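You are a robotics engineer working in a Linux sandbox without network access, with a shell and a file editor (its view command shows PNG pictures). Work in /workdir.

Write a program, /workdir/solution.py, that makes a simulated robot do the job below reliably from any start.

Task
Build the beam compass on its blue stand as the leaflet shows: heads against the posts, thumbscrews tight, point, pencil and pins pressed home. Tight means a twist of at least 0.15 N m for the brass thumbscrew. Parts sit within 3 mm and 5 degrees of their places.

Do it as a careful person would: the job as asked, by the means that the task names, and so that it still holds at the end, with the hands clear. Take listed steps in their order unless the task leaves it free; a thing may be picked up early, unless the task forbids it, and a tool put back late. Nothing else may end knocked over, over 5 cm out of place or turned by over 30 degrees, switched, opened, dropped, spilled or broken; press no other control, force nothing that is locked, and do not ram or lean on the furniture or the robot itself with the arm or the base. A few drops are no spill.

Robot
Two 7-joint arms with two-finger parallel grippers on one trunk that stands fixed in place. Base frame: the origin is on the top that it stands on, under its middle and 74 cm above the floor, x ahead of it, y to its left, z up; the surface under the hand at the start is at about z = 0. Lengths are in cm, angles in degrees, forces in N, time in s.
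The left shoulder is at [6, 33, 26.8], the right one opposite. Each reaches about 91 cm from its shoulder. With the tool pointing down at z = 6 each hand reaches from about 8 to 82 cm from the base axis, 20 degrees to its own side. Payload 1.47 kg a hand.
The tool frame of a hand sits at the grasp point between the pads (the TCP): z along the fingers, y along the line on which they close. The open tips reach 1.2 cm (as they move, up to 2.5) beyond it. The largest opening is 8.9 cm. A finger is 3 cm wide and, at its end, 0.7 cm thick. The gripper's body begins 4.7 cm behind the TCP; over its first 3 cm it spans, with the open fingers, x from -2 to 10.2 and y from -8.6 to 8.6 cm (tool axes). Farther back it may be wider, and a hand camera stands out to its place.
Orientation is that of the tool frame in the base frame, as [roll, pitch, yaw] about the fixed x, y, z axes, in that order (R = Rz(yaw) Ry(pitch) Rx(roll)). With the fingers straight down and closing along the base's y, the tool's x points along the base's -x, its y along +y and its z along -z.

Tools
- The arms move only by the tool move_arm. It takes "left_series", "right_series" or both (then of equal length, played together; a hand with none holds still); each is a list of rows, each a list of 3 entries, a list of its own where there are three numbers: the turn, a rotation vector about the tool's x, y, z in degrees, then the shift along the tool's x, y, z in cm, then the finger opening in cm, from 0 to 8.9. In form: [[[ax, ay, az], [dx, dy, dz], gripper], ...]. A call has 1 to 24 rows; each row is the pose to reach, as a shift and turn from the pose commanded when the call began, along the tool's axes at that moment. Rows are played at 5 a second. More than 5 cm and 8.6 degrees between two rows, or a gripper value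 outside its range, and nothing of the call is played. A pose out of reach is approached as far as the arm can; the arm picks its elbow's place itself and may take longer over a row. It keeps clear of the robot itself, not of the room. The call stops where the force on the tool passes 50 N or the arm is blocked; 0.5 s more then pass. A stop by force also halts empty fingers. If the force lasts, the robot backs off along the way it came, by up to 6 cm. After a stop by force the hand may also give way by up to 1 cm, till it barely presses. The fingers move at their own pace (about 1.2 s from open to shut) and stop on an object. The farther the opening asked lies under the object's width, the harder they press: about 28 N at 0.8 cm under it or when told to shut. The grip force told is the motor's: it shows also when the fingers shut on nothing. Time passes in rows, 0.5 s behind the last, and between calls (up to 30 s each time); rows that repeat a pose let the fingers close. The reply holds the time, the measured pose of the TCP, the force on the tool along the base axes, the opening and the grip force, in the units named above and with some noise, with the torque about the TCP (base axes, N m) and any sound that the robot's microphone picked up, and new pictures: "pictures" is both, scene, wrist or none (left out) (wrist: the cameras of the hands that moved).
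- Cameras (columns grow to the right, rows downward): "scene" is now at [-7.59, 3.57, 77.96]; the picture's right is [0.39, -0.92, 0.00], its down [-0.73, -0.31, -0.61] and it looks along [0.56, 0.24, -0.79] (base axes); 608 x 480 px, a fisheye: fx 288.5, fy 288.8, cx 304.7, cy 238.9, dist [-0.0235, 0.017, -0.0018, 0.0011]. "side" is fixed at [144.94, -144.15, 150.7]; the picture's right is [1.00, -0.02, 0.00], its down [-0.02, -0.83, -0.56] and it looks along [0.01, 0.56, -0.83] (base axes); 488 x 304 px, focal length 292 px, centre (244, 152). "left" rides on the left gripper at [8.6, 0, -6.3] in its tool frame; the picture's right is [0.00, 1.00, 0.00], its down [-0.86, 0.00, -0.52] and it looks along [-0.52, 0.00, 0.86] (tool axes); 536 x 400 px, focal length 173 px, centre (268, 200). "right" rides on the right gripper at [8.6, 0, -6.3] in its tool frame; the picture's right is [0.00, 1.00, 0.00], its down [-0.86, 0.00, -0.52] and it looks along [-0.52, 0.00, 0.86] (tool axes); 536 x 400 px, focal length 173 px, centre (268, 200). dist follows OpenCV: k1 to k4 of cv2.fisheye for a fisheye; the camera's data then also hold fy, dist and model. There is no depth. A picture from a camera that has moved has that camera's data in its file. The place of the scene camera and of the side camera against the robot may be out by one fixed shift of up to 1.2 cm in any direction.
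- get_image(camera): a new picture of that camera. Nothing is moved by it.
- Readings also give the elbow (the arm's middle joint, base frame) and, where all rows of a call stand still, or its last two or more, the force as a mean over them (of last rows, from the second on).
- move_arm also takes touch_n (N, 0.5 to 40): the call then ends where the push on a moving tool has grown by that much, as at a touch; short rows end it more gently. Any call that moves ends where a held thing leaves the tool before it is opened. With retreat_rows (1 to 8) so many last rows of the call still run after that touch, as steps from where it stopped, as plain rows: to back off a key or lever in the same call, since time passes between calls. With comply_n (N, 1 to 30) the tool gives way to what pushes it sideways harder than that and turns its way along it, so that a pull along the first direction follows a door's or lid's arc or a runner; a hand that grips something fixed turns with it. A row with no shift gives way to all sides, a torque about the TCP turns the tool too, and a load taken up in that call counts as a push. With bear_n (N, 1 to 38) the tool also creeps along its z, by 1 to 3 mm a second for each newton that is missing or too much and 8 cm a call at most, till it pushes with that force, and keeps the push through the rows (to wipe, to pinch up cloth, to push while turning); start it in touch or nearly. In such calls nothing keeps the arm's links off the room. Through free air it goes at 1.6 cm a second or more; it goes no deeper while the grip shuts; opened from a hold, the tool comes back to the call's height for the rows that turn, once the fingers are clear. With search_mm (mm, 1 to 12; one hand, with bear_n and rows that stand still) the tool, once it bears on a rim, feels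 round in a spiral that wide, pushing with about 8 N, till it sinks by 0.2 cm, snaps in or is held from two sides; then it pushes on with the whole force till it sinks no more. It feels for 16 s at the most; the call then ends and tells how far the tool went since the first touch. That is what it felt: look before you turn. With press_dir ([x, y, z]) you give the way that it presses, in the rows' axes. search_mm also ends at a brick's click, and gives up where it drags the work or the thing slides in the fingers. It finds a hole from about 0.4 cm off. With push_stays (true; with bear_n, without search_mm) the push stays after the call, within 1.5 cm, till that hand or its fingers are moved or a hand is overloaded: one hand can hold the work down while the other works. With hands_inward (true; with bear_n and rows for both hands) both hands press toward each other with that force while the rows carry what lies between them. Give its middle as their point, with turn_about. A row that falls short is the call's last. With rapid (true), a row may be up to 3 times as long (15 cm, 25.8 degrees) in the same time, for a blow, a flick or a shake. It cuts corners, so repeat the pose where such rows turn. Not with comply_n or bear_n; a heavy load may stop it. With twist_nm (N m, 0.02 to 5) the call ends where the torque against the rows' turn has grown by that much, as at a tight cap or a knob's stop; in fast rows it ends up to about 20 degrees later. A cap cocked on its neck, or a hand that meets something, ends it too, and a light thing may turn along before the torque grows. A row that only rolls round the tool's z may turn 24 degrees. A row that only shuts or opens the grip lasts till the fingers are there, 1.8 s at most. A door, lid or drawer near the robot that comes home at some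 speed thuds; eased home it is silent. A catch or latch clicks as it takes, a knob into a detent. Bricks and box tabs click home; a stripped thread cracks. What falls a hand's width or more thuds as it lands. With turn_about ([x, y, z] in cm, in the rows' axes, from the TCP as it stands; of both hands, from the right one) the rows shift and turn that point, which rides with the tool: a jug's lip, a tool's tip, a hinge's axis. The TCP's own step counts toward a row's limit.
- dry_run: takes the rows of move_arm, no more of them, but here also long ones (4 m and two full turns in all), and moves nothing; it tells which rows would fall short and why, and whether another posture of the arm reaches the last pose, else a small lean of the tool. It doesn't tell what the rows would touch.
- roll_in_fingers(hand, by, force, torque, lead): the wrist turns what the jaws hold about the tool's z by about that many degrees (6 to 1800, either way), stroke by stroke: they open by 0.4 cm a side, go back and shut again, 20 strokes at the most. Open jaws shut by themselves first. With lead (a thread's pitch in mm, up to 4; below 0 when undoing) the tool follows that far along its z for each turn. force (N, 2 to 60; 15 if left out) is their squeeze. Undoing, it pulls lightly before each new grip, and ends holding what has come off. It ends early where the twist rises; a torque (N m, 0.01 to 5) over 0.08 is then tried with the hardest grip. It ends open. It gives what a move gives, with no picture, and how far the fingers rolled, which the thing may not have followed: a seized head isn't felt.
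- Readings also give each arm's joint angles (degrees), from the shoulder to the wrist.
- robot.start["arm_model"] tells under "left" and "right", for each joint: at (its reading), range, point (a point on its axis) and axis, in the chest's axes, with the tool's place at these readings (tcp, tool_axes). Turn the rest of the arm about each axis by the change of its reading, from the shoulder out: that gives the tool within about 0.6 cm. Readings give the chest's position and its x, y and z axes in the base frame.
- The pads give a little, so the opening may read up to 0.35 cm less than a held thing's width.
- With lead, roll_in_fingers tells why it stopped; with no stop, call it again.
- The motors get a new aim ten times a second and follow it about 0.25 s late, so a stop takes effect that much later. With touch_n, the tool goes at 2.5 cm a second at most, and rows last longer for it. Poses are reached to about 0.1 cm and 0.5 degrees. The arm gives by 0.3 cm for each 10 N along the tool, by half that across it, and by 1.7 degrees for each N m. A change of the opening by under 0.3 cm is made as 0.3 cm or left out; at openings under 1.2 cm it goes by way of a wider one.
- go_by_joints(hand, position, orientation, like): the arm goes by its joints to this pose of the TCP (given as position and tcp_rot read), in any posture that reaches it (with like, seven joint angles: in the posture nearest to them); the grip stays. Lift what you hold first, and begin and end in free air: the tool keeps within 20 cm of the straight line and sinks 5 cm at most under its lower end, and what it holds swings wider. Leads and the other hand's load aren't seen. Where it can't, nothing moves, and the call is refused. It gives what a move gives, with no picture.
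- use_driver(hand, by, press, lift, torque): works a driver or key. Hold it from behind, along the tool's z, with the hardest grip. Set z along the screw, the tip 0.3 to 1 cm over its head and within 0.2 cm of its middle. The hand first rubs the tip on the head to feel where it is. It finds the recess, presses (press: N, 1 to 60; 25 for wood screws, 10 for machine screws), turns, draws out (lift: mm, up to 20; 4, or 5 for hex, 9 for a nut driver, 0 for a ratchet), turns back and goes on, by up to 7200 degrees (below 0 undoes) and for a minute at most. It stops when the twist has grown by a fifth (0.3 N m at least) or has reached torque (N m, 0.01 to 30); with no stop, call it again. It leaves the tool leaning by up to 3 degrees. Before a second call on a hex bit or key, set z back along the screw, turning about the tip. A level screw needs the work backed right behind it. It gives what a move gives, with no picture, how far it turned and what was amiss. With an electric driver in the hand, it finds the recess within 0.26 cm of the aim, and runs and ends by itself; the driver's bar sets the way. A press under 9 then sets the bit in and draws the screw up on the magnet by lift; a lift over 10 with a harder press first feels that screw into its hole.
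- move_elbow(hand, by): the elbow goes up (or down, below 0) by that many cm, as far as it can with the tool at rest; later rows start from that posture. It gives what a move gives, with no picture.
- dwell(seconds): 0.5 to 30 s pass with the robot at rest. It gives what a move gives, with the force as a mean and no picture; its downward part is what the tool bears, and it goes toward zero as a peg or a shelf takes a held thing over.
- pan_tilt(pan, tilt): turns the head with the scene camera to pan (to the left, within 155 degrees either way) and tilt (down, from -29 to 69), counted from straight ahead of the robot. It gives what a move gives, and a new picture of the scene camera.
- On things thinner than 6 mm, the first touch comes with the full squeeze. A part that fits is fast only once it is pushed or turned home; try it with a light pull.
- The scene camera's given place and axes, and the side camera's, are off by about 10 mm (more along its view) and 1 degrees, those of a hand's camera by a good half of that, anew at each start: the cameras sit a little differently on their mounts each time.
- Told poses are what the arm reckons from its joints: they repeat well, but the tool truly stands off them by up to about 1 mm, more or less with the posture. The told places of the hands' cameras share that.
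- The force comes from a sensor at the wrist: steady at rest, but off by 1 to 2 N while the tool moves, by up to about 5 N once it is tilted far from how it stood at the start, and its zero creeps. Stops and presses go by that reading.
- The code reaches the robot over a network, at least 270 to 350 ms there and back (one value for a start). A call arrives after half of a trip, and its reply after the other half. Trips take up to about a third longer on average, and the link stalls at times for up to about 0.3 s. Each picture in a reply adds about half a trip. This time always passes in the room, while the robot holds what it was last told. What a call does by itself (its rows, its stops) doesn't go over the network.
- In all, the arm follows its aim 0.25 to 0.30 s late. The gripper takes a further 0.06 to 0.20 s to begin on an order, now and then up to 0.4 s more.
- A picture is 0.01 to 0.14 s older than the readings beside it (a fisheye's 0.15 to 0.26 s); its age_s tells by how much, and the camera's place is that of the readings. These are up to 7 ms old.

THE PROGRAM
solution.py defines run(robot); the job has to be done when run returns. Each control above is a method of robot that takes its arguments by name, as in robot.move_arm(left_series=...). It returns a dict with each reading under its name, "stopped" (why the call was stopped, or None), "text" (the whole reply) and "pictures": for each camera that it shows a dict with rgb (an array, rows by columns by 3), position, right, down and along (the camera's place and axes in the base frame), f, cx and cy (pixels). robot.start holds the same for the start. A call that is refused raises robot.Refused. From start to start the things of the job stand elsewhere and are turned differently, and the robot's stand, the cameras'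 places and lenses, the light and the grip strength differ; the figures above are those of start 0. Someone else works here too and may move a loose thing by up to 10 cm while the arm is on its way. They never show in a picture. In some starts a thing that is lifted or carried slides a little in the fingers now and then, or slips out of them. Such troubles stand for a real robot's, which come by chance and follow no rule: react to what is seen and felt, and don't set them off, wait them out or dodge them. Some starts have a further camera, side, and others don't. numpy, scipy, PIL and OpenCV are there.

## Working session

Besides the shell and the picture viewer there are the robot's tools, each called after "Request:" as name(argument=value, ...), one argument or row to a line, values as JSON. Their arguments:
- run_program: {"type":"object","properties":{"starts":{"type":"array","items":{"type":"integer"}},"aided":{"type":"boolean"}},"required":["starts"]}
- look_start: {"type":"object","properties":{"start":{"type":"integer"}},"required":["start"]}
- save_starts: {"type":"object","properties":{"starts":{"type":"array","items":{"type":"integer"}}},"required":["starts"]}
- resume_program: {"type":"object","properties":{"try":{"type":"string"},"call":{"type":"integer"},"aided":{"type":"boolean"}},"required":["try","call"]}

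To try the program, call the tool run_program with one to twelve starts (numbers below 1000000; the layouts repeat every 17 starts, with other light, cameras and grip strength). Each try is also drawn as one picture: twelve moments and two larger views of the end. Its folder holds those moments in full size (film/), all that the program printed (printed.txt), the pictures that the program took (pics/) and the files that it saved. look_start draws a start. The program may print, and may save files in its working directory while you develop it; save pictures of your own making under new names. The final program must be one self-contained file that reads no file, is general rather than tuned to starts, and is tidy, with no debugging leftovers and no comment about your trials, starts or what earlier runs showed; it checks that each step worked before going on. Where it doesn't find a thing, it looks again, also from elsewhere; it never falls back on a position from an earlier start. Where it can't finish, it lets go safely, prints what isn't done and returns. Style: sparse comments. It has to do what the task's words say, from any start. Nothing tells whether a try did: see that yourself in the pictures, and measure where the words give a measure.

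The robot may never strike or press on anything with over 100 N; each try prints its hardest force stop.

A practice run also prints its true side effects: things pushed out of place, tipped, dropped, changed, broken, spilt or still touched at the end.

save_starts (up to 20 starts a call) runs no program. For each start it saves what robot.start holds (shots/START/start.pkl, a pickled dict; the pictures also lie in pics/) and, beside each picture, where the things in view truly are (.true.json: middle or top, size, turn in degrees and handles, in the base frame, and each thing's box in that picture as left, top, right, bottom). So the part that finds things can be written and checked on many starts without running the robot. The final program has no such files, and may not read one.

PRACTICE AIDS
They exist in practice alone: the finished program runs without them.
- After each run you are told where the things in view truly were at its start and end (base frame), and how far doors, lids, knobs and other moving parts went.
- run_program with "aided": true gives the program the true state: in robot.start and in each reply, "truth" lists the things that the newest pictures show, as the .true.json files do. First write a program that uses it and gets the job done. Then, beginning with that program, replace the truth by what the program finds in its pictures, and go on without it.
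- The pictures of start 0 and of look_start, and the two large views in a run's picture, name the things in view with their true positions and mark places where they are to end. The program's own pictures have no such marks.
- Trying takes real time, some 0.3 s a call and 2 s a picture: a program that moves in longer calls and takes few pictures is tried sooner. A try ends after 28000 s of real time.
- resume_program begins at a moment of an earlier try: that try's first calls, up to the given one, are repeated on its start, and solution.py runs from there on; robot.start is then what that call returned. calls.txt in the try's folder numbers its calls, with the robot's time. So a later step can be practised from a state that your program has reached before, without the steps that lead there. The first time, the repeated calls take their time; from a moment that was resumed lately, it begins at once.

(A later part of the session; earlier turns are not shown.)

```bash
cd /workdir && cat src/c_sight.py src/d_things.py
```

```text
# ---------------------------------------------------------------- shapes

def circle(radius, z, x=0., y=0.):
    angles = np.arange(24) * math.pi / 12
    return np.column_stack([x + radius * np.cos(angles), y + radius * np.sin(angles), np.full(24, z)])


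def rod(colour, radius, low, high, foot=None):
    return colour, circle(foot or radius, low), circle(radius, high)


def box(colour, low, high):
    corners = [(low[0], low[1]), (high[0], low[1]), (high[0], high[1]), (low[0], high[1])]
    return colour, *(np.array([(x, y, z) for x, y in corners], float) for z in (low[2], high[2]))


def facing(rim):
    return unit(np.cross(rim[1] - rim[0], rim[2] - rim[1]))


def behind(planes, eye, points, grow):
    slope = (points - eye) @ planes[:, :3].T + 1e-9
    crossing = (planes[:, 3] + grow - planes[:, :3] @ eye) / slope
    return np.where(slope < 0, crossing, 0).max(1) < np.where(slope > 0, crossing, 1).min(1).clip(None, 1)


class Shape:
    """Convex solids (colour, lower rim, upper rim) and flat marks (colour, rim), with points along their edges."""

    def __init__(self, solids, marks=(), step=.2):
        edges, self.planes = [], []
        for colour, lower, upper in solids:
            middle = (lower + upper).mean(0) / 2
            faces = np.vstack([unit(np.cross(np.roll(lower, -1, 0) - lower, upper - lower)), facing(lower), facing(upper)])
            anchors = np.vstack([lower, lower[0], upper[0]])
            faces *= np.sign(((anchors - middle) * faces).sum(1))[:, None]
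            self.planes.append(np.column_stack([faces, (faces * anchors).sum(1)]))
            for k in range(len(lower)):
                before = (k - 1) % len(lower)
                edges += [(lower[before], lower[k], faces[before], faces[-2], middle, colour),
                          (upper[before], upper[k], faces[before], faces[-1], middle, colour),
                          (lower[k], upper[k], faces[before], faces[k], middle, colour)]
        for colour, rim in marks:
            edges += [(rim[k - 1], rim[k], facing(rim), -facing(rim), rim.mean(0), colour) for k in range(len(rim))]
        counts = np.array([math.ceil(norm(edge[1] - edge[0]) / step) for edge in edges])
        start, end, self.face, self.back, self.middle, self.colour = (np.repeat(column, counts, 0) for column in zip(*edges))
        self.span = (end - start) / np.repeat(counts, counts)[:, None]
        self.points = start + self.span * np.concatenate([np.arange(count) + .5 for count in counts])[:, None]
        fold = (self.face * self.back).sum(1)
        self.sharp, self.weight = np.abs(fold) < .7, np.where(fold < -.99, 3, 1)
        self.hulls = [np.vstack(solid[1:]) for solid in solids]
        self.corners = np.vstack(self.hulls)
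        self.centre = (self.corners.min(0) + self.corners.max(0)) / 2
        self.open = ~self.inside(self.points + unit(self.face + self.back) * .03, .005)

    def blocks(self, pose):
        return [block(pose, hull.min(0), hull.max(0), len(hull) > 8) for hull in self.hulls]

    def balls(self):
        balls = []
        for hull in self.hulls:
            half = np.ptp(hull, axis=0) / 2
            axis = np.eye(3)[half.argmax()] * half
            radius = norm(half - axis)
            balls += [(*hull.mean(0) + axis * share, radius) for share in np.linspace(-.8, .8, int(half.max() / radius) + 2)]
        return np.array(balls)

    def inside(self, points, depth):
        return np.any([(points @ planes[:, :3].T < planes[:, 3] - depth).all(1) for planes in self.planes], 0)

    def outline(self, eye):
        """Indices of the points seen from the eye, and which of them border a solid or a mark."""
        face, back = (((eye - self.points) * normals).sum(1) > 0 for normals in (self.face, self.back))
        seen = np.flatnonzero(self.open & ((face != back) | (face & self.sharp)))
        for planes in self.planes:
            seen = seen[~behind(planes, eye, self.points[seen], -.02)]
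        return seen, (face != back)[seen]


def fingers(width):
    half, end = max(width, 0) / 2, tip(np.clip(width, 0, OPEN))
    rims = [box('', (-1.55, half + near, end - back), (1.55, half + far, 0))[1]
            for near, far, back in ((0, .75, 0), (0, 1.9, 3.9), (.6, 3.2, 5), (2.5, 6, 8.5))]
    return Shape([('', a * (1, side, 1), b * (1, side, 1)) for a, b in zip(rims, rims[1:]) for side in (-1, 1)], step=9)


# ---------------------------------------------------------------- pictures

def ramp(values, none, full):
    return np.clip((values - none) / (full - none), 0, 1)


def sample(image, pixels):
    pixels = pixels.astype(np.float32)
    return cv2.remap(image, pixels[..., 0], pixels[..., 1], cv2.INTER_LINEAR, borderMode=cv2.BORDER_REPLICATE)


# How well a pixel suits a material, from its redness, blueness and lightness against the board's.
COLOURS = {
    'blue': lambda r, b, l: ramp(b - r, .25, .55),
    'wood': lambda r, b, l: ramp(b - r, .45, .1),
    'paper': lambda r, b, l: ramp(b - r, 0, .2),
    'pale': lambda r, b, l: ramp(l, -1.2, .6) * ramp(b - r, .6, .35) * 2.5,
    'red': lambda r, b, l: ramp(r + b / 2, .15, .3),
    'dark': lambda r, b, l: ramp(r + .7 * b - .04 * l, .05, .13) * ramp(r + b / 2, .33, .23) * ramp(r, -.05, .05) * ramp(l, -.1, -.4),
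    'brass': lambda r, b, l: ramp(b + r, -.06, -.3),
    'black': lambda r, b, l: ramp(b - r - l / 3, 0, .6) * ramp(b - r, .55, .4) * ramp(l, -.1, -.5),
    'pencil': lambda r, b, l: ramp(r + b, .08, .3) * ramp(b, .1, .35),
    'steel': lambda r, b, l: ramp(b - r, 0, .25) * ramp(b - r, .6, .45),
    'hole': lambda r, b, l: ramp(l, .5, -3) * 4,
}


class Shot:
    """A picture of a hand's camera, with the things that may block its view."""

    def __init__(self, arm, picture, screens=()):
        self.arm, self.hand, self.f = arm, arm.pose, picture['f']
        self.middle = np.array([picture['cx'], picture['cy']]) - .5
        self.rgb = cv2.GaussianBlur(picture['rgb'].astype(np.float32), (0, 0), .6)
        self.maps, self.screens = {}, []
        for shape, pose in [(fingers(arm.width), self.hand), *screens]:
            for planes, hull in list(zip(shape.planes, shape.hulls))[shape is BOARD:]:
                pixels = self.pixels(place(pose, hull))
                self.screens.append((shape, inverse(pose), planes, pixels.min(0) - 15, pixels.max(0) + 15))
        red, green, blue = cv2.split(cv2.GaussianBlur(np.log(picture['rgb'].astype(np.float32) + 6), (0, 0), .8))
        tint = np.dstack([red - green, blue - green, green])
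        board = np.mgrid[30:59:2, -36:37:2, 1:2].reshape(3, -1).T
        board = board[self.sees(board)]
        if len(board) > 40:
            seen = sample(tint, self.pixels(board)[None])[0]
            warm = seen[seen[:, 0] - seen[:, 1] > np.percentile(seen[:, 0] - seen[:, 1], 75) - .15]
            arm.board = np.append(np.median(warm[:, :2], 0), np.percentile(warm[:, 2], 65))
        self.tint = cv2.split(tint - arm.board.astype(np.float32))

    @property
    def camera(self):
        return self.hand @ self.arm.camera

    def map(self, colour):
        if colour not in self.maps:
            self.maps[colour] = COLOURS[colour](*self.tint).astype(np.float32)
        return self.maps[colour]

    def pixels(self, points):
        local = place(inverse(self.camera), points)
        return local[..., :2] / np.maximum(local[..., 2:], .01) * self.f + self.middle

    def sees(self, points, but=None):
        pixels, eye = self.pixels(points), self.camera[:3, 3]
        seen = ((pixels > 4) & (pixels < (self.rgb.shape[1] - 5, self.middle[1] + .72 * self.f))).all(1)
        least, most = pixels[seen].min(0, initial=1e9), pixels[seen].max(0, initial=-1e9)
        for shape, back, planes, low, high in self.screens:
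            if shape is not but and low[0] < most[0] and low[1] < most[1] and high[0] > least[0] and high[1] > least[1]:
                seen[seen] = ~behind(planes, place(back, eye), place(back, points[seen]), .1)
        return seen

    def share(self, shape, pose):
        return self.sees(place(pose, shape.points[::7]), shape).mean()

    def streaks(self, shape, colour, length, breadth, z, count):
        """The clearest patches of this colour and size at height z on the table: (clearness, place, direction)."""
        cell = .25
        grid = np.stack(np.meshgrid(np.arange(10, 64, cell), np.arange(-62, 62, cell), [z], indexing='ij'), -1)[:, :, 0]
        seen = self.sees(grid[2::4, 2::4].reshape(-1, 3), shape).reshape(len(grid) // 4, -1).repeat(4, 0).repeat(4, 1)
        plan = sample(self.map(colour), np.clip(self.pixels(grid), -1, 1e3))
        disc = cv2.getStructuringElement(cv2.MORPH_ELLIPSE, (int(breadth / cell) * 2 + 1,) * 2)
        plan = ramp(cv2.morphologyEx(plan, cv2.MORPH_TOPHAT, disc), .05, .3 if colour == 'pale' else .7) * seen
        radius = int(length / cell / 2) + 10
        offsets = np.mgrid[-radius:radius + 1, -radius:radius + 1].transpose(1, 2, 0) * cell
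        best, heading = np.zeros(plan.shape), np.zeros(plan.shape)
        for yaw in np.linspace(0, 180, int(2 * length + 2), endpoint=False):
            along, across = np.abs(offsets @ turn(Z * yaw)[:2, :2]).transpose(2, 0, 1)
            body = ramp(along, length / 2 + cell, length / 2) * np.exp(-4.5 * (across / breadth) ** 2)
            beyond = np.maximum(along - length / 2, across - breadth / 2)
            rim = ((beyond > .5) & (beyond < 1.5)) * (1 + 2 * (across < breadth / 2))
            response = cv2.filter2D(plan, -1, body / body.sum() - 1.5 * rim / rim.sum())
            heading[response > best], best = yaw, np.maximum(best, response)
        peaks = (best == cv2.dilate(best, np.ones((13, 13)))) & (best > .1)
        return sorted(zip(best[peaks], grid[peaks], heading[peaks]), key=lambda streak: -streak[0])[:count]

    def edges(self, shape, pose, reach):
        """For each edge point in view: its place, the pixels it moves per cm, the offset, clearness and length of its match."""
        camera = self.camera
        seen, border = shape.outline(place(inverse(pose), camera[:3, 3]))
        free = self.sees(place(pose, shape.points[seen]), shape)
        seen, border = seen[free], border[free]
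        if not len(seen):
            return np.zeros((0, 3)), np.zeros((0, 3)), *np.zeros((3, 0))
        points = place(pose, shape.points[seen])
        pixels = self.pixels(points)
        along = self.pixels(points + shape.span[seen] @ pose[:3, :3].T * .01) - pixels
        out = unit(along[:, ::-1] * (1, -1) * 1e3)
        out *= np.sign(((pixels - self.pixels(place(pose, shape.middle[seen]))) * out).sum(1))[:, None]
        offsets = np.arange(-round(4 * reach) - 5, round(4 * reach) + 5.5) / 2
        grid = pixels[:, None] + offsets[:, None] * out[:, None]
        side = out[:, None, ::-1] * (.7, -.7)
        rgb = (sample(self.rgb, grid + side) + sample(self.rgb, grid - side)) / 2
        slope = norm(rgb[:, 4:-2] - rgb[:, 2:-4])
        contrast = slope / (norm(rgb[:, 6:] + rgb[:, :-6]) / 2 + 30)
        clear = contrast / (contrast + .04) * np.where(border, 1, .4)[:, None]
        for colour in set(shape.colour[seen][border]):
            rows = border & (shape.colour[seen] == colour)
            suits = sample(self.map(colour), grid[rows])
            clear[rows] *= .25 + .75 * ramp(suits[:, :-6] - suits[:, 6:], 0, .4)
        before, peak, after = slope[:, :-2], slope[:, 1:-1], slope[:, 2:]
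        where = offsets[4:-4] + (after - before) / np.maximum(2 * peak - before - after, 1e-3) / 4
        clear = clear[:, 1:-1] * (peak >= before) * (peak > after)
        best = np.arange(len(seen)), (clear * np.exp(-.5 * (where / reach) ** 2)).argmax(1)
        depth = (points - camera[:3, 3]) @ camera[:3, 2]
        rate = np.column_stack([out * self.f, -((pixels - self.middle) * out).sum(1)]) / depth[:, None] @ camera[:3, :3].T
        length = norm(along) * np.where(border, 100, 40) * shape.weight[seen]
        return points, rate, np.where(clear[best] > 0, where[best], 0), clear[best], length


def support(shape, pose, shots):
    """Length of the edges in view that lie on edges of the pictures, and of all in view."""
    offset, clear, length = np.hstack([shot.edges(shape, pose, 1)[2:] for shot in shots])
    return (clear * np.exp(-.5 * (offset / .8) ** 2)) @ length, length.sum()


def match(shape, pose, shots):
    matched, total = support(shape, pose, shots)
    return matched / (total + 10)


def likeliest(shape, poses, shots):
    return sorted(poses, key=lambda pose: np.dot(support(shape, pose, shots), (-1, .25)))


def fit(shape, pose, shots, doubt, reaches=(4, 3, 2, 1.5, 1, 1), axes=np.eye(4), camera=None):
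    """Moves the pose onto the pictures' edges. doubt: how far it may be off along and about the axes (cm, degrees).

    With camera (doubts of the same kind) the camera's seat on the hand is corrected as well.
    """
    frame = shift(*place(pose, shape.centre) - axes[:3, 3]) @ axes
    arm, seat, start = shots[0].arm, shots[0].arm.camera, inverse(frame) @ pose
    stiffness = np.diag(1 / np.array([*doubt, *(camera or ())], float) ** 2)
    change = np.zeros(len(stiffness))
    for reach in reaches:
        rows = []
        for shot in shots:
            points, rate, offset, clear, length = shot.edges(shape, pose, reach)
            frames = [(frame @ shift(*change[:3]), rate)] + [(shot.camera, -rate)] * bool(camera)
            rows.append(np.column_stack([part @ about[:3, :3] for about, push in frames
                                         for part in (push, np.radians(np.cross(points - about[:3, 3], push)))]
                                        + [offset, clear * length]))
        rows = np.vstack(rows)
        slopes, offset, step = rows[:, :-2], rows[:, -2], np.zeros(len(change))
        for _ in range(4):
            weighted = slopes.T * rows[:, -1] / (1 + ((offset - slopes @ step) / (.45 * reach)) ** 2) ** 2 / reach ** 2
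            step = np.linalg.solve(weighted @ slopes + stiffness, weighted @ offset - stiffness @ change)
        change += step
        pose = frame @ shift(*change[:3]) @ turn(change[3:6]) @ start
        if camera:
            arm.camera = seat @ shift(*change[6:9]) @ turn(change[9:])
    return pose


# ---------------------------------------------------------------- the things

def pair(colour, low, high):
    return [box(colour, np.multiply(low, (1, side, 1)), np.multiply(high, (1, side, 1))) for side in (-1, 1)]


def window(half, y, low, high):
    return np.array([(-half, y, low), (half, y, low), (half, y, high), (-half, y, high)])


def head_shape(colour, bore):
    return Shape([box(colour, (-1.39, -1.49, 0), (3.89, 1.49, 3.6))],
                 [('brass', circle(.56, 3.6)), ('hole', circle(.28, 3.6)), ('hole', circle(bore, 3.6, 2.8)), ('hole', circle(bore, 0, 2.8)),
                  *(('hole', window(.65, side * 1.49, .75, 2.65)) for side in (-1, 1))], .25)


# The stand's frame lies on the table under the key, with y along the beam; the board's frame is alike.
STAND = Shape([box('blue', (-4, -15, 1.3), (5, 15, 2.63)), box('wood', (-.49, -.86, 2.63), (.49, .86, 6.92)),
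               *pair('wood', (-1.49, 5.5, 2.63), (1.49, 8.95, 6.64)), *pair('wood', (.63, 5.5, 6.64), (1.49, 8.95, 8.01)),
               *pair('wood', (-1.49, 5.5, 6.64), (-.63, 8.95, 8.01)), *pair('wood', (-1.4, 8.95, 2.63), (2.1, 12.6, 5.63)),
               *pair('wood', (3.51, 8.95, 2.63), (4.38, 12.6, 5.6))], step=.4)
LEVELS = (.9, 2.65, 5.63)
HOLDERS = [(-.5, 31, 2.5), (9.5, 31, 1.9), (9.5, 23, 4.3)]
BOARD = Shape([box('pale', (-10.5, -42, 0), (21.5, 42, .9)), *pair('pale', (13.5, 9.7, .9), (16.5, 10.3, 1.8)),
               *(solid for x, y, z in HOLDERS for solid in pair('pale', (x - .88, y - .88, .9), (x + .88, y + .88, z)))], step=.8)
LEAFLET = Shape([box('paper', (-.3, -21, 0), (0, 21, 29.7))], step=1)
BEAM = Shape([box('pale', (-.6, -15.85, 0), (.6, 15.85, 1.8)),
              *(('pale', window(.6, side * 15.85, 0, 1.8), window(.34, side * 16.2, .25, 1.55)) for side in (-1, 1))],
             [('hole', circle(.24, 1.8, 0, side * 14.8)) for side in (-1, 1)], .4)
RED_HEAD, DARK_HEAD = head_shape('red', .39), head_shape('dark', .29)
SCREW = Shape([rod('brass', .27, .04, 2.05), rod('brass', .44, 2.05, 3.15), rod('brass', 1.2, 3.15, 4.17)])
PIN = Shape([rod('black', .25, 0, .87), rod('black', .58, .87, 2), rod('black', .4, 2, 2.18, .58)])
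POINT = Shape([rod('steel', .26, 0, .8, .04), rod('steel', .26, .8, 6.25), rod('steel', .58, 6.25, 8)])
PENCIL = Shape([rod('wood', .35, 0, 1, .04), rod('pencil', .35, 1, 6.2), rod('brass', .59, 6.2, 6.9), rod('pencil', .54, 6.9, 8)])


class Part:
    """patch: colour, length, breadth and middle of what shows from above, and the score that counts as a sighting.

    ups: what may point up at rest, the handiest first.
    pinches: middle, closing line and width of each way to hold it, and how far the fingertips go past that middle.
    """

    def __init__(self, name, side, shape, patch, ups, pinches, holder=None):
        self.name, self.side, self.shape, self.ups, self.pinches, self.holder = name, side, shape, ups, pinches, holder
        self.colour, self.length, self.breadth, self.spot, self.least = patch
        self.sign, self.round, self.twin = 1 if side == 'left' else -1, len(shape.hulls[0]) > 8, shape in (SCREW, PIN)
        self.pose, self.grip, self.mounted = None, None, False

    @property
    def place(self):
        return place(self.pose, self.spot)

    def resting(self, up, yaw, point, floor):
        pose = turn(Z * yaw) @ turn(unit(np.cross(up, Z) + 1e-6 * Y) * angle(up, Z))
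        return shift(*point[:2] - place(pose, self.spot)[:2], floor - place(pose, self.shape.corners)[:, 2].min()) @ pose

    def refine(self, pose, shots, reaches=(3, 2, 1.5, 1, 1)):
        if self.shape is BEAM:
            return fit(BEAM, pose, shots, (1, 2, 1, 3, .1, 3), reaches, pose)
        return fit(self.shape, pose, shots, (1.5, 1.5, .3, 2, 2, 20), reaches)

    def grips(self, mounting):
        """For each way to turn the hand to the part: the width, the tool's poses in the part's frame and their costs."""
        for middle, axis, width, depth in self.pinches[:1] if mounting else self.pinches:
            places = [(x, back) for x in (0, .45, -.45, .9, -.9) for back in (0, .15, .3, .5) if depth - back > .2]
            for lean, y in itertools.product(range(0, 360, 15), [axis] if self.round else [axis, -axis]):
                z = place(turn(axis * lean), X if axis is Z else -Z)
                hand = shift(*middle)
                hand[:3, :3] = np.column_stack([np.cross(y, z), y, z])
                if not mounting or (hand[2, 0] > .99 and self.round) or lean == 0:
                    yield (width, np.array([hand @ shift(x, 0, depth - back - tip(width)) for x, back in places]),
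                           np.array([3 * abs(x) + 15 * back / depth + 4 * (hand[1, 0] * self.sign > .5) for x, back in places]))


class Rod(Part):
    """A part that goes into a hole of its base: the hole's mouth, how deep it is set, with what push, and how deep it ends."""

    def belongs(self, base, mouth, entry, push, home):
        self.base, self.mouth, self.entry, self.push, self.home = base, shift(*mouth), entry, push, home
        return self

    @property
    def hole(self):
        return self.base.pose @ self.mouth


def lying(slope):
    return X * math.cos(math.radians(slope)) + Z * math.sin(math.radians(slope))


def make_parts():
    beam = Part('the beam', 'left', BEAM, ('pale', 32, 1.2, (0, 0, .9), .4), [Z, X, -Z],
                [((0, 0, .9), X, 1.2, .6), ((0, 0, .9), Z, 1.8, .3)])
    heads, screws, tips, pins = [], [], [], []
    for side, sign, colour, shape, name, insert, shade in (('right', -1, 'dark', DARK_HEAD, 'point', POINT, 'steel'),
                                                           ('left', 1, 'red', RED_HEAD, 'pencil', PENCIL, 'pencil')):
        heads.append(Part(f'the {colour} head', side, shape, (colour, 5, 3.5, (1.25, 0, 1.8), .5), [Z, Y, -Y, X, -X, -Z],
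                          [((1.25, .4 * sign, 1.8), X, 5.3, 1.35), ((1.25, 0, 1.8), Y, 3, 1.2)]))
        screws.append(Rod(f'the {side} thumbscrew', side, SCREW, ('brass', 2.5, 2.4, (0, 0, 3.5), .4), [lying(16), -Z],
                          [((0, 0, 3.65), Y, 2.4, .95)], HOLDERS[0]).belongs(heads[-1], (0, 0, 3.6), .6, 5, 1))
        tips.append(Rod(f'the {name}', side, insert, (shade, 7, .85, (0, 0, 4.5), .3), [lying(5)],
                        [((0, 0, 7.1), Y, 1.2, .6)], HOLDERS[2]).belongs(heads[-1], (2.8, 0, 3.6), 6.05, 2, 6.2))
        pins.append(Rod(f'the {side} pin', side, PIN, ('black', 1.8, 1.2, (0, 0, 1.3), .47), [X, -Z],
                        [((0, 0, 1.5), Y, 1.2, .44), ((0, 0, 1.2), Z, 2.2, .44)], HOLDERS[1])
                    .belongs(beam, (0, 14.8 * sign, 1.8), .5, 14, .87))
    return [beam, *heads, *screws, *tips, *pins]


class World:
    """What is known of the table, the board, the stand, the leaflet and the parts."""

    def __init__(self):
        self.board = self.stand = self.leaflet = None
        self.parts = make_parts()

    def things(self, but=()):
        things = [(BOARD, self.board), (STAND, self.stand), (LEAFLET, self.leaflet)]
        things += [(part.shape, part.pose) for part in self.parts if part.grip is None and part not in but]
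        return [(shape, pose) for shape, pose in things if pose is not None]

    def blocks(self, but=(), floors=True):
        base = np.eye(4)
        wall = 63 if self.board is None else self.board[1, 3] + 68.5
        blocks = [block(base, (-50, -99, -9), (64, 99, 0)), block(base, (-50, wall, 0), (99, 199, 99)),
                  block(base, (-50, -99, 0), (-21, 99, 99)), block(base, (-6, -5, 0), (4, 5, 99))]
        if self.leaflet is None:
            blocks += [block(shift(27, 0, .9) @ turn(Y * -30), (-.5, -27, 0), (0, 27, 30)), block(base, (25, -50, 0), (61, 50, 9))]
        blocks += [part for shape, pose in self.things(but) for part in shape.blocks(pose)]
        return [(pose, half) for pose, half in blocks if floors or pose[2, 3] > .8]

    def move_stand(self, pose):
        for part in self.parts:
            if part.mounted:
                part.pose = pose @ inverse(self.stand) @ part.pose
        self.stand = pose

    def floor(self, point):
        for (shape, pose), top in (((STAND, self.stand), 2.65), ((BOARD, self.board), .9)):
            local, hull = place(inverse(pose), point)[:2], shape.hulls[0][:, :2]
            if (local > hull.min(0)).all() and (local < hull.max(0)).all():
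                return top
        return 0.

    def holder(self, part):
        x, y, _ = part.holder
        return self.board @ shift(x, y if part.side == 'left' else -y, .9)

    def score(self, part, pose, shots):
        """How well the pictures show the part lying loose at this pose."""
        if part.holder and norm(pose[:3, 3] - self.holder(part)[:3, 3]) < .8 and pose[2, 2] > .99:
            return match(part.shape, pose, shots) * (1.6 if part.shape is POINT else 1)
        points = place(pose, part.shape.points[::3])
        sunk = np.any([shape.inside(place(inverse(at), points), .2) for shape, at in self.things([part]) if shape is not part.shape], 0)
        share = max(shot.share(part.shape, pose) for shot in shots)
        return match(part.shape, pose, shots) * ramp(share, -.2, .7) * ramp(sunk.mean(), .2, 0)

    def guesses(self, part, shots, levels):
        """Groups of poses that the part may have, a group for each place where it seems to be."""
        groups, places = [[self.holder(part)]] if part.holder else [], []
        long, rise = part.shape is BEAM, min(1.8, part.breadth * .6) if part.shape is not BEAM else 1.8
        for shot, level in itertools.product(shots, levels):
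            eye = shot.camera[:3, 3]
            for _, point, yaw in shot.streaks(part.shape, part.colour, part.length, part.breadth, level + rise,
                                              6 if part.colour in ('black', 'steel') else 2):
                if all(norm(point - known) > 1.2 for known in places):
                    places.append(point)
                    floors = level + np.array([0, .45, .9]) if long else [self.floor(point) if level < 1 else level]
                    yaws = [yaw + 90] if long else [yaw, yaw + 180] if part.length > 6 else range(0, 360, 45)
                    groups.append([part.resting(up, yaw, point + (eye - point) * (floor - level) / (eye - point)[2], floor)
                                   for floor in floors for up in part.ups
                                   for yaw in ([0] if part.round and abs(up[2]) > .9 else yaws)])
        return groups

    def sightings(self, part, shots, levels=(.9,), known=()):
        """Poses at which the pictures show the part, with their scores, best first."""
        found = []
        for group in self.guesses(part, shots, levels) + [[pose] for pose in known]:
            point = place(group[0], part.spot)
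            if part.twin and (point[1] - self.board[1, 3]) * part.sign < -8:
                continue
            views = sorted(shots, key=lambda shot: norm(shot.camera[:3, 3] - point) / (.1 + shot.share(part.shape, group[0])))[:2]
            rough = likeliest(part.shape, [part.refine(pose, views, (8, 5, 3, 2)) for pose in group], views)
            pose = likeliest(part.shape, [part.refine(pose, views) for pose in rough[:4]], views)[0]
            found.append((self.score(part, pose, views), pose))
        return sorted(found, key=lambda sighting: -sighting[0])
```

```bash
cd /workdir && cat src/e_hand.py
```

```text
# ---------------------------------------------------------------- looking and handling

SPARE = 1.2
CAMERA = shift(8.6, 0, -6.3) @ turn(Y * -31.1) @ turn(Z * 90)


def view(point, distance, yaw, tilt=0.):
    """The hand's pose from which its camera has the point ahead of the fingers."""
    return shift(*point) @ down(yaw, tilt) @ shift(.375 * distance - 8.6, 0, 6.3 - .927 * distance)


class Hand(Arm):
    """An arm that looks for parts and handles them."""

    def __init__(self, robot, side, world):
        super().__init__(robot, side, world)
        self.camera, self.board = CAMERA, np.array([.15, -.27, 5.])
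        self.part = self.origin = self.span = None

    @property
    def carried(self):
        return self.pose @ inverse(self.part.grip)

    def shot(self):
        picture = self.robot.get_image(camera=self.side)['pictures'][self.side]
        return Shot(self, picture, self.world.things() + ([(self.part.shape, self.carried)] if self.part else []))

    def look(self, views):
        """Pictures from those of the views that are free and differ from each other."""
        taken = []
        for at in views:
            eye = (at @ CAMERA)[:3, 3]
            if (all(norm(eye - other) > 5 for other in taken)
                    and clearance(carry(at, hand_balls(self.opening)), self.obstacles()) > 1.5 and self.effort(at) < 60):
                self.reach(at)
                taken.append(eye)
                yield self.shot()

    def glance(self, at):
        """Two pictures from either side of a pose."""
        shots = []
        for side in (-3, 3):
            self.go(at @ shift(y=side))
            shots.append(self.shot())
        return shots

    def close_ups(self, part, pose):
        point = place(pose, part.shape.centre)
        if part.shape is BEAM:
            across = wrap(2 * azimuth(pose[:3, 0])) / 2
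            views = [view(place(pose, (0, y, .9)), distance, across, tilt)
                     for distance in (19, 25) for tilt in (10, 25, -10) for y in (5, -5)]
        else:
            views = [view(point + Z * (point[2] > 4), distance, yaw * self.sign)
                     for distance in (16, 21, 26) for yaw in (-20, 70, -110, 25, -65, 115, 160)]
        shots = []
        for shot in self.look(views):
            shots.append(shot)
            if sum(shot.share(part.shape, pose) > .5 for shot in shots) == 2 or len(shots) == 4:
                break
        return shots

    def leads(self, part):
        """Poses at which the part may be: where it was last, then what wider and wider looks show."""
        if part.pose is not None:
            yield part.pose
        places = [(3, 22, 30, 0), (3, 34, 26, 90), (-5, 16, 22, 90), (12, 14, 22, 0), (-6, 34, 22, 0), (14, 36, 22, 90),
                  (3, 48, 24, 0), (8, 0, 24, 0), (-6, 0, 24, -90), (3, -20, 30, 0)]
        for x, y, distance, yaw in places:
            point = place(self.world.board, (x, y * self.sign, 0))
            shots = list(itertools.islice(self.look(view(point, distance, (yaw + spin) * self.sign, 10) for spin in (0, 45, -45)), 1))
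            if shots:
                yield from [pose for score, pose in self.world.sightings(part, shots, LEVELS)[:2] if score > .8 * part.least]

    def find(self, part):
        for pose in self.leads(part):
            for _ in range(3):
                shots = self.close_ups(part, pose)
                score, seen = (shots and self.world.sightings(part, shots, known=[pose]) or [(0, None)])[0]
                if score < part.least:
                    break
                pose, step = seen, norm(place(seen, part.spot) - place(pose, part.spot))
                if step < 3:
                    part.pose = pose
                    return
        raise Trouble('it is not to be seen')

    def legs(self, poses, offsets, blocks, width):
        """For tool poses (n, m, 4, 4): the way in from the offsets and out again, and how cramped it is."""
        ways = np.stack([shift(*offset) @ poses for offset in offsets] + [poses @ shift(z=-back) for back in (0, 2.5, 5)], 2)
        tilts = np.degrees(np.arccos(-poses[:, 0, 2, 2].clip(-1, 1)))
        costs = np.full(poses.shape[:2], 1000.)
        fair = (tilts < 96) & (np.abs(poses[:, 0, 2, 1]) < .35)
        balls = carry(ways[fair], np.vstack([hand_balls(width), hand_balls(width + SPARE)]))
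        costs[fair] = (1000 * (clearance(balls, blocks).min(-1) < .05) + tilts[fair, None] / 8
                       + 25 * np.maximum(0, .6 - clearance(balls + (0, 0, .5, 0), blocks).min(-1)))
        return ways, costs

    def easiest(self, ways, costs):
        costs = costs + np.array([norm(step_to(self.pose, way[0])[0]) for way in ways]) / 30
        best = (1000, None)
        for index in np.argsort(costs):
            if costs[index] + 8 < best[0]:
                best = min(best, (costs[index] + self.effort(*ways[index]), index), key=lambda option: option[0])
        return best

    def plan(self, part, goals, offsets, prices=None):
        """The part's pose, width, grip and goal that go together best. Goals with prices are for laying it down."""
        mounting = prices is None
        blocks = self.world.blocks([part])
        helper = [block(self.world.stand, (-8, -3 * self.sign, 9), (8, -20 * self.sign, 40))] * (mounting and part.shape is not BEAM)
        starts = np.array([part.pose @ turn(Z * spin) for spin in range(0, 360, 30 if part.round else 360)])
        options = []
        for width, grips, costs in part.grips(mounting):
            picks, first = self.legs(starts[:, None] @ grips, [7 * Z], blocks, width)
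            if first.min() < 1000:
                puts, second = self.legs(np.array(goals)[:, None] @ grips, offsets, blocks + helper, width)
                second += 0 if mounting else np.array(prices)[:, None]
                total = costs + first.min(0) + second.min(0)
                k = total.argmin()
                options.append((total[k], costs[k], width, grips[k], (picks[:, k], first[:, k]), (puts[:, k], second[:, k])))
        best = (1000, None)
        for bound, cost, width, grip, pick, put in sorted(options, key=lambda option: option[0]):
            if bound + 25 < best[0]:
                (first, start), (second, goal) = self.easiest(*pick), self.easiest(*put)
                if cost + first + second < best[0]:
                    best = cost + first + second, (starts[start], width, grip, goals[goal])
        return best[1]

    def free_spot(self, part):
        spots = place(self.world.board, [(x, y * self.sign, .9) for x in range(-4, 18, 2) for y in range(14, 38, 2)])
        room = clearance(np.column_stack([spots + (0, 0, 1.5), np.zeros(len(spots))])[:, None],
                         self.world.blocks([part], floors=False))
        return spots[np.argmax(np.minimum(room, 7) - norm(spots - place(self.world.board, (8, 24 * self.sign, 0))) / 20)]

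    def fetch(self, part, goals, offsets):
        """Picks the part up in a grip that suits one of the goals, and tells which. A part that lies badly is laid better first."""
        for _ in range(4):
            self.find(part)
            plan = self.plan(part, goals, offsets)
            if plan:
                self.pick(part, *plan[:3])
                return plan[3]
            spot = self.free_spot(part)
            rests = [(part.resting(up, yaw, spot, .9), angle(up, part.ups[0])) for up in part.ups for yaw in range(0, 360, 30)]
            plan = self.plan(part, [rest for rest, _ in rests], [6 * Z], [price for _, price in rests])
            if not plan:
                break
            self.pick(part, *plan[:3])
            self.lay(plan[3])
        raise Trouble('no grip suits it')

    def confirm(self, part, shots):
        doubt, axes = ((.5, .05, .1, .5, .1, 1), part.pose) if part.shape is BEAM else ((.5, .5, .1, 1, 1, 5), np.eye(4))
        seen = fit(part.shape, part.pose, shots, doubt, axes=axes)
        if match(part.shape, seen, shots[-1:]) < .55 * part.least or norm(place(seen, part.spot) - part.place) > .6:
            raise Trouble('it no longer lies where it was seen')
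        part.pose = seen
        return seen

    def pick(self, part, pose, width, grip):
        part.pose, at = pose, pose @ grip
        self.reach(at @ shift(z=-6), at, shift(z=7) @ at)
        self.grip(width + SPARE)
        shots = [self.shot()]
        at = self.confirm(part, shots) @ grip
        stopped = self.move(at @ shift(z=-1), cm=.5, hold=0, touch_n=5) or self.move(at, cm=.2, touch_n=5)
        short = step_to(self.pose, at)[1][2]
        if stopped and short > .3:
            raise Trouble('the fingers met something on the way to it')
        at = self.confirm(part, shots + [self.shot()]) @ grip
        self.settle(at @ shift(z=-max(short, 0) - .05) if stopped else at)
        self.grip(0)
        if abs(self.width - width) > .35:
            self.grip(width + SPARE)
            raise Trouble('the fingers did not close on it')
        across = step_to(at, self.pose)[1] * (1, 0, 1)
        self.part, self.span, self.origin, part.grip, part.mounted = part, width, part.pose, grip @ shift(*across), False
        self.load = carry(inverse(part.grip), part.shape.balls())
        self.go(shift(z=7) @ at)

    def check_grip(self, shot):
        """Measures how the part sits in the fingers."""
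        part, held = self.part, self.carried
        ray = place(inverse(self.pose), place(held, part.shape.centre)) - CAMERA[:3, 3]
        axes = self.pose @ turn(Y * math.degrees(math.atan2(ray[0], ray[2])))
        seen = fit(part.shape, held, [shot], (.05 if part.shape is BEAM else .3, .3, .04, 1, 1, 1), axes=axes)
        moved = norm(place(seen, part.shape.corners) - place(held, part.shape.corners)).max()
        if self.width < self.span - .35 or match(part.shape, seen, [shot]) < .6 * part.least or moved > .4:
            raise Trouble('it has slid in the fingers')
        part.grip = inverse(seen) @ self.pose

    def release(self):
        part = self.part
        part.pose = self.carried
        self.part, part.grip, self.load = None, None, np.zeros((0, 4))
        self.grip(self.span + SPARE)
        self.go(self.aim @ shift(z=-5), 2.)

    def lay(self, goal):
        at = goal @ self.part.grip
        self.reach(shift(z=6) @ at, at, at @ shift(z=-5))
        self.move(shift(z=-.5) @ at, cm=.2, hold=0, touch_n=3)
        self.release()

    def recover(self):
        """Comes clear of the work with empty fingers."""
        part = self.part
        if part and self.width < self.span - .5:
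            part.pose = part.resting(part.ups[0], 0, place(self.carried, part.spot), .9)
            self.part, part.grip, self.load = None, None, np.zeros((0, 4))
        if self.pose[2, 3] < 18:
            self.move(shift(z=5) @ self.aim if self.part else self.aim @ shift(z=-5), 1.)
        if self.part:
            stood = part.holder and self.origin[2, 2] > .9
            self.lay(shift(*self.free_spot(part) - self.origin[:3, 3]) @ self.origin if stood else self.origin)
```

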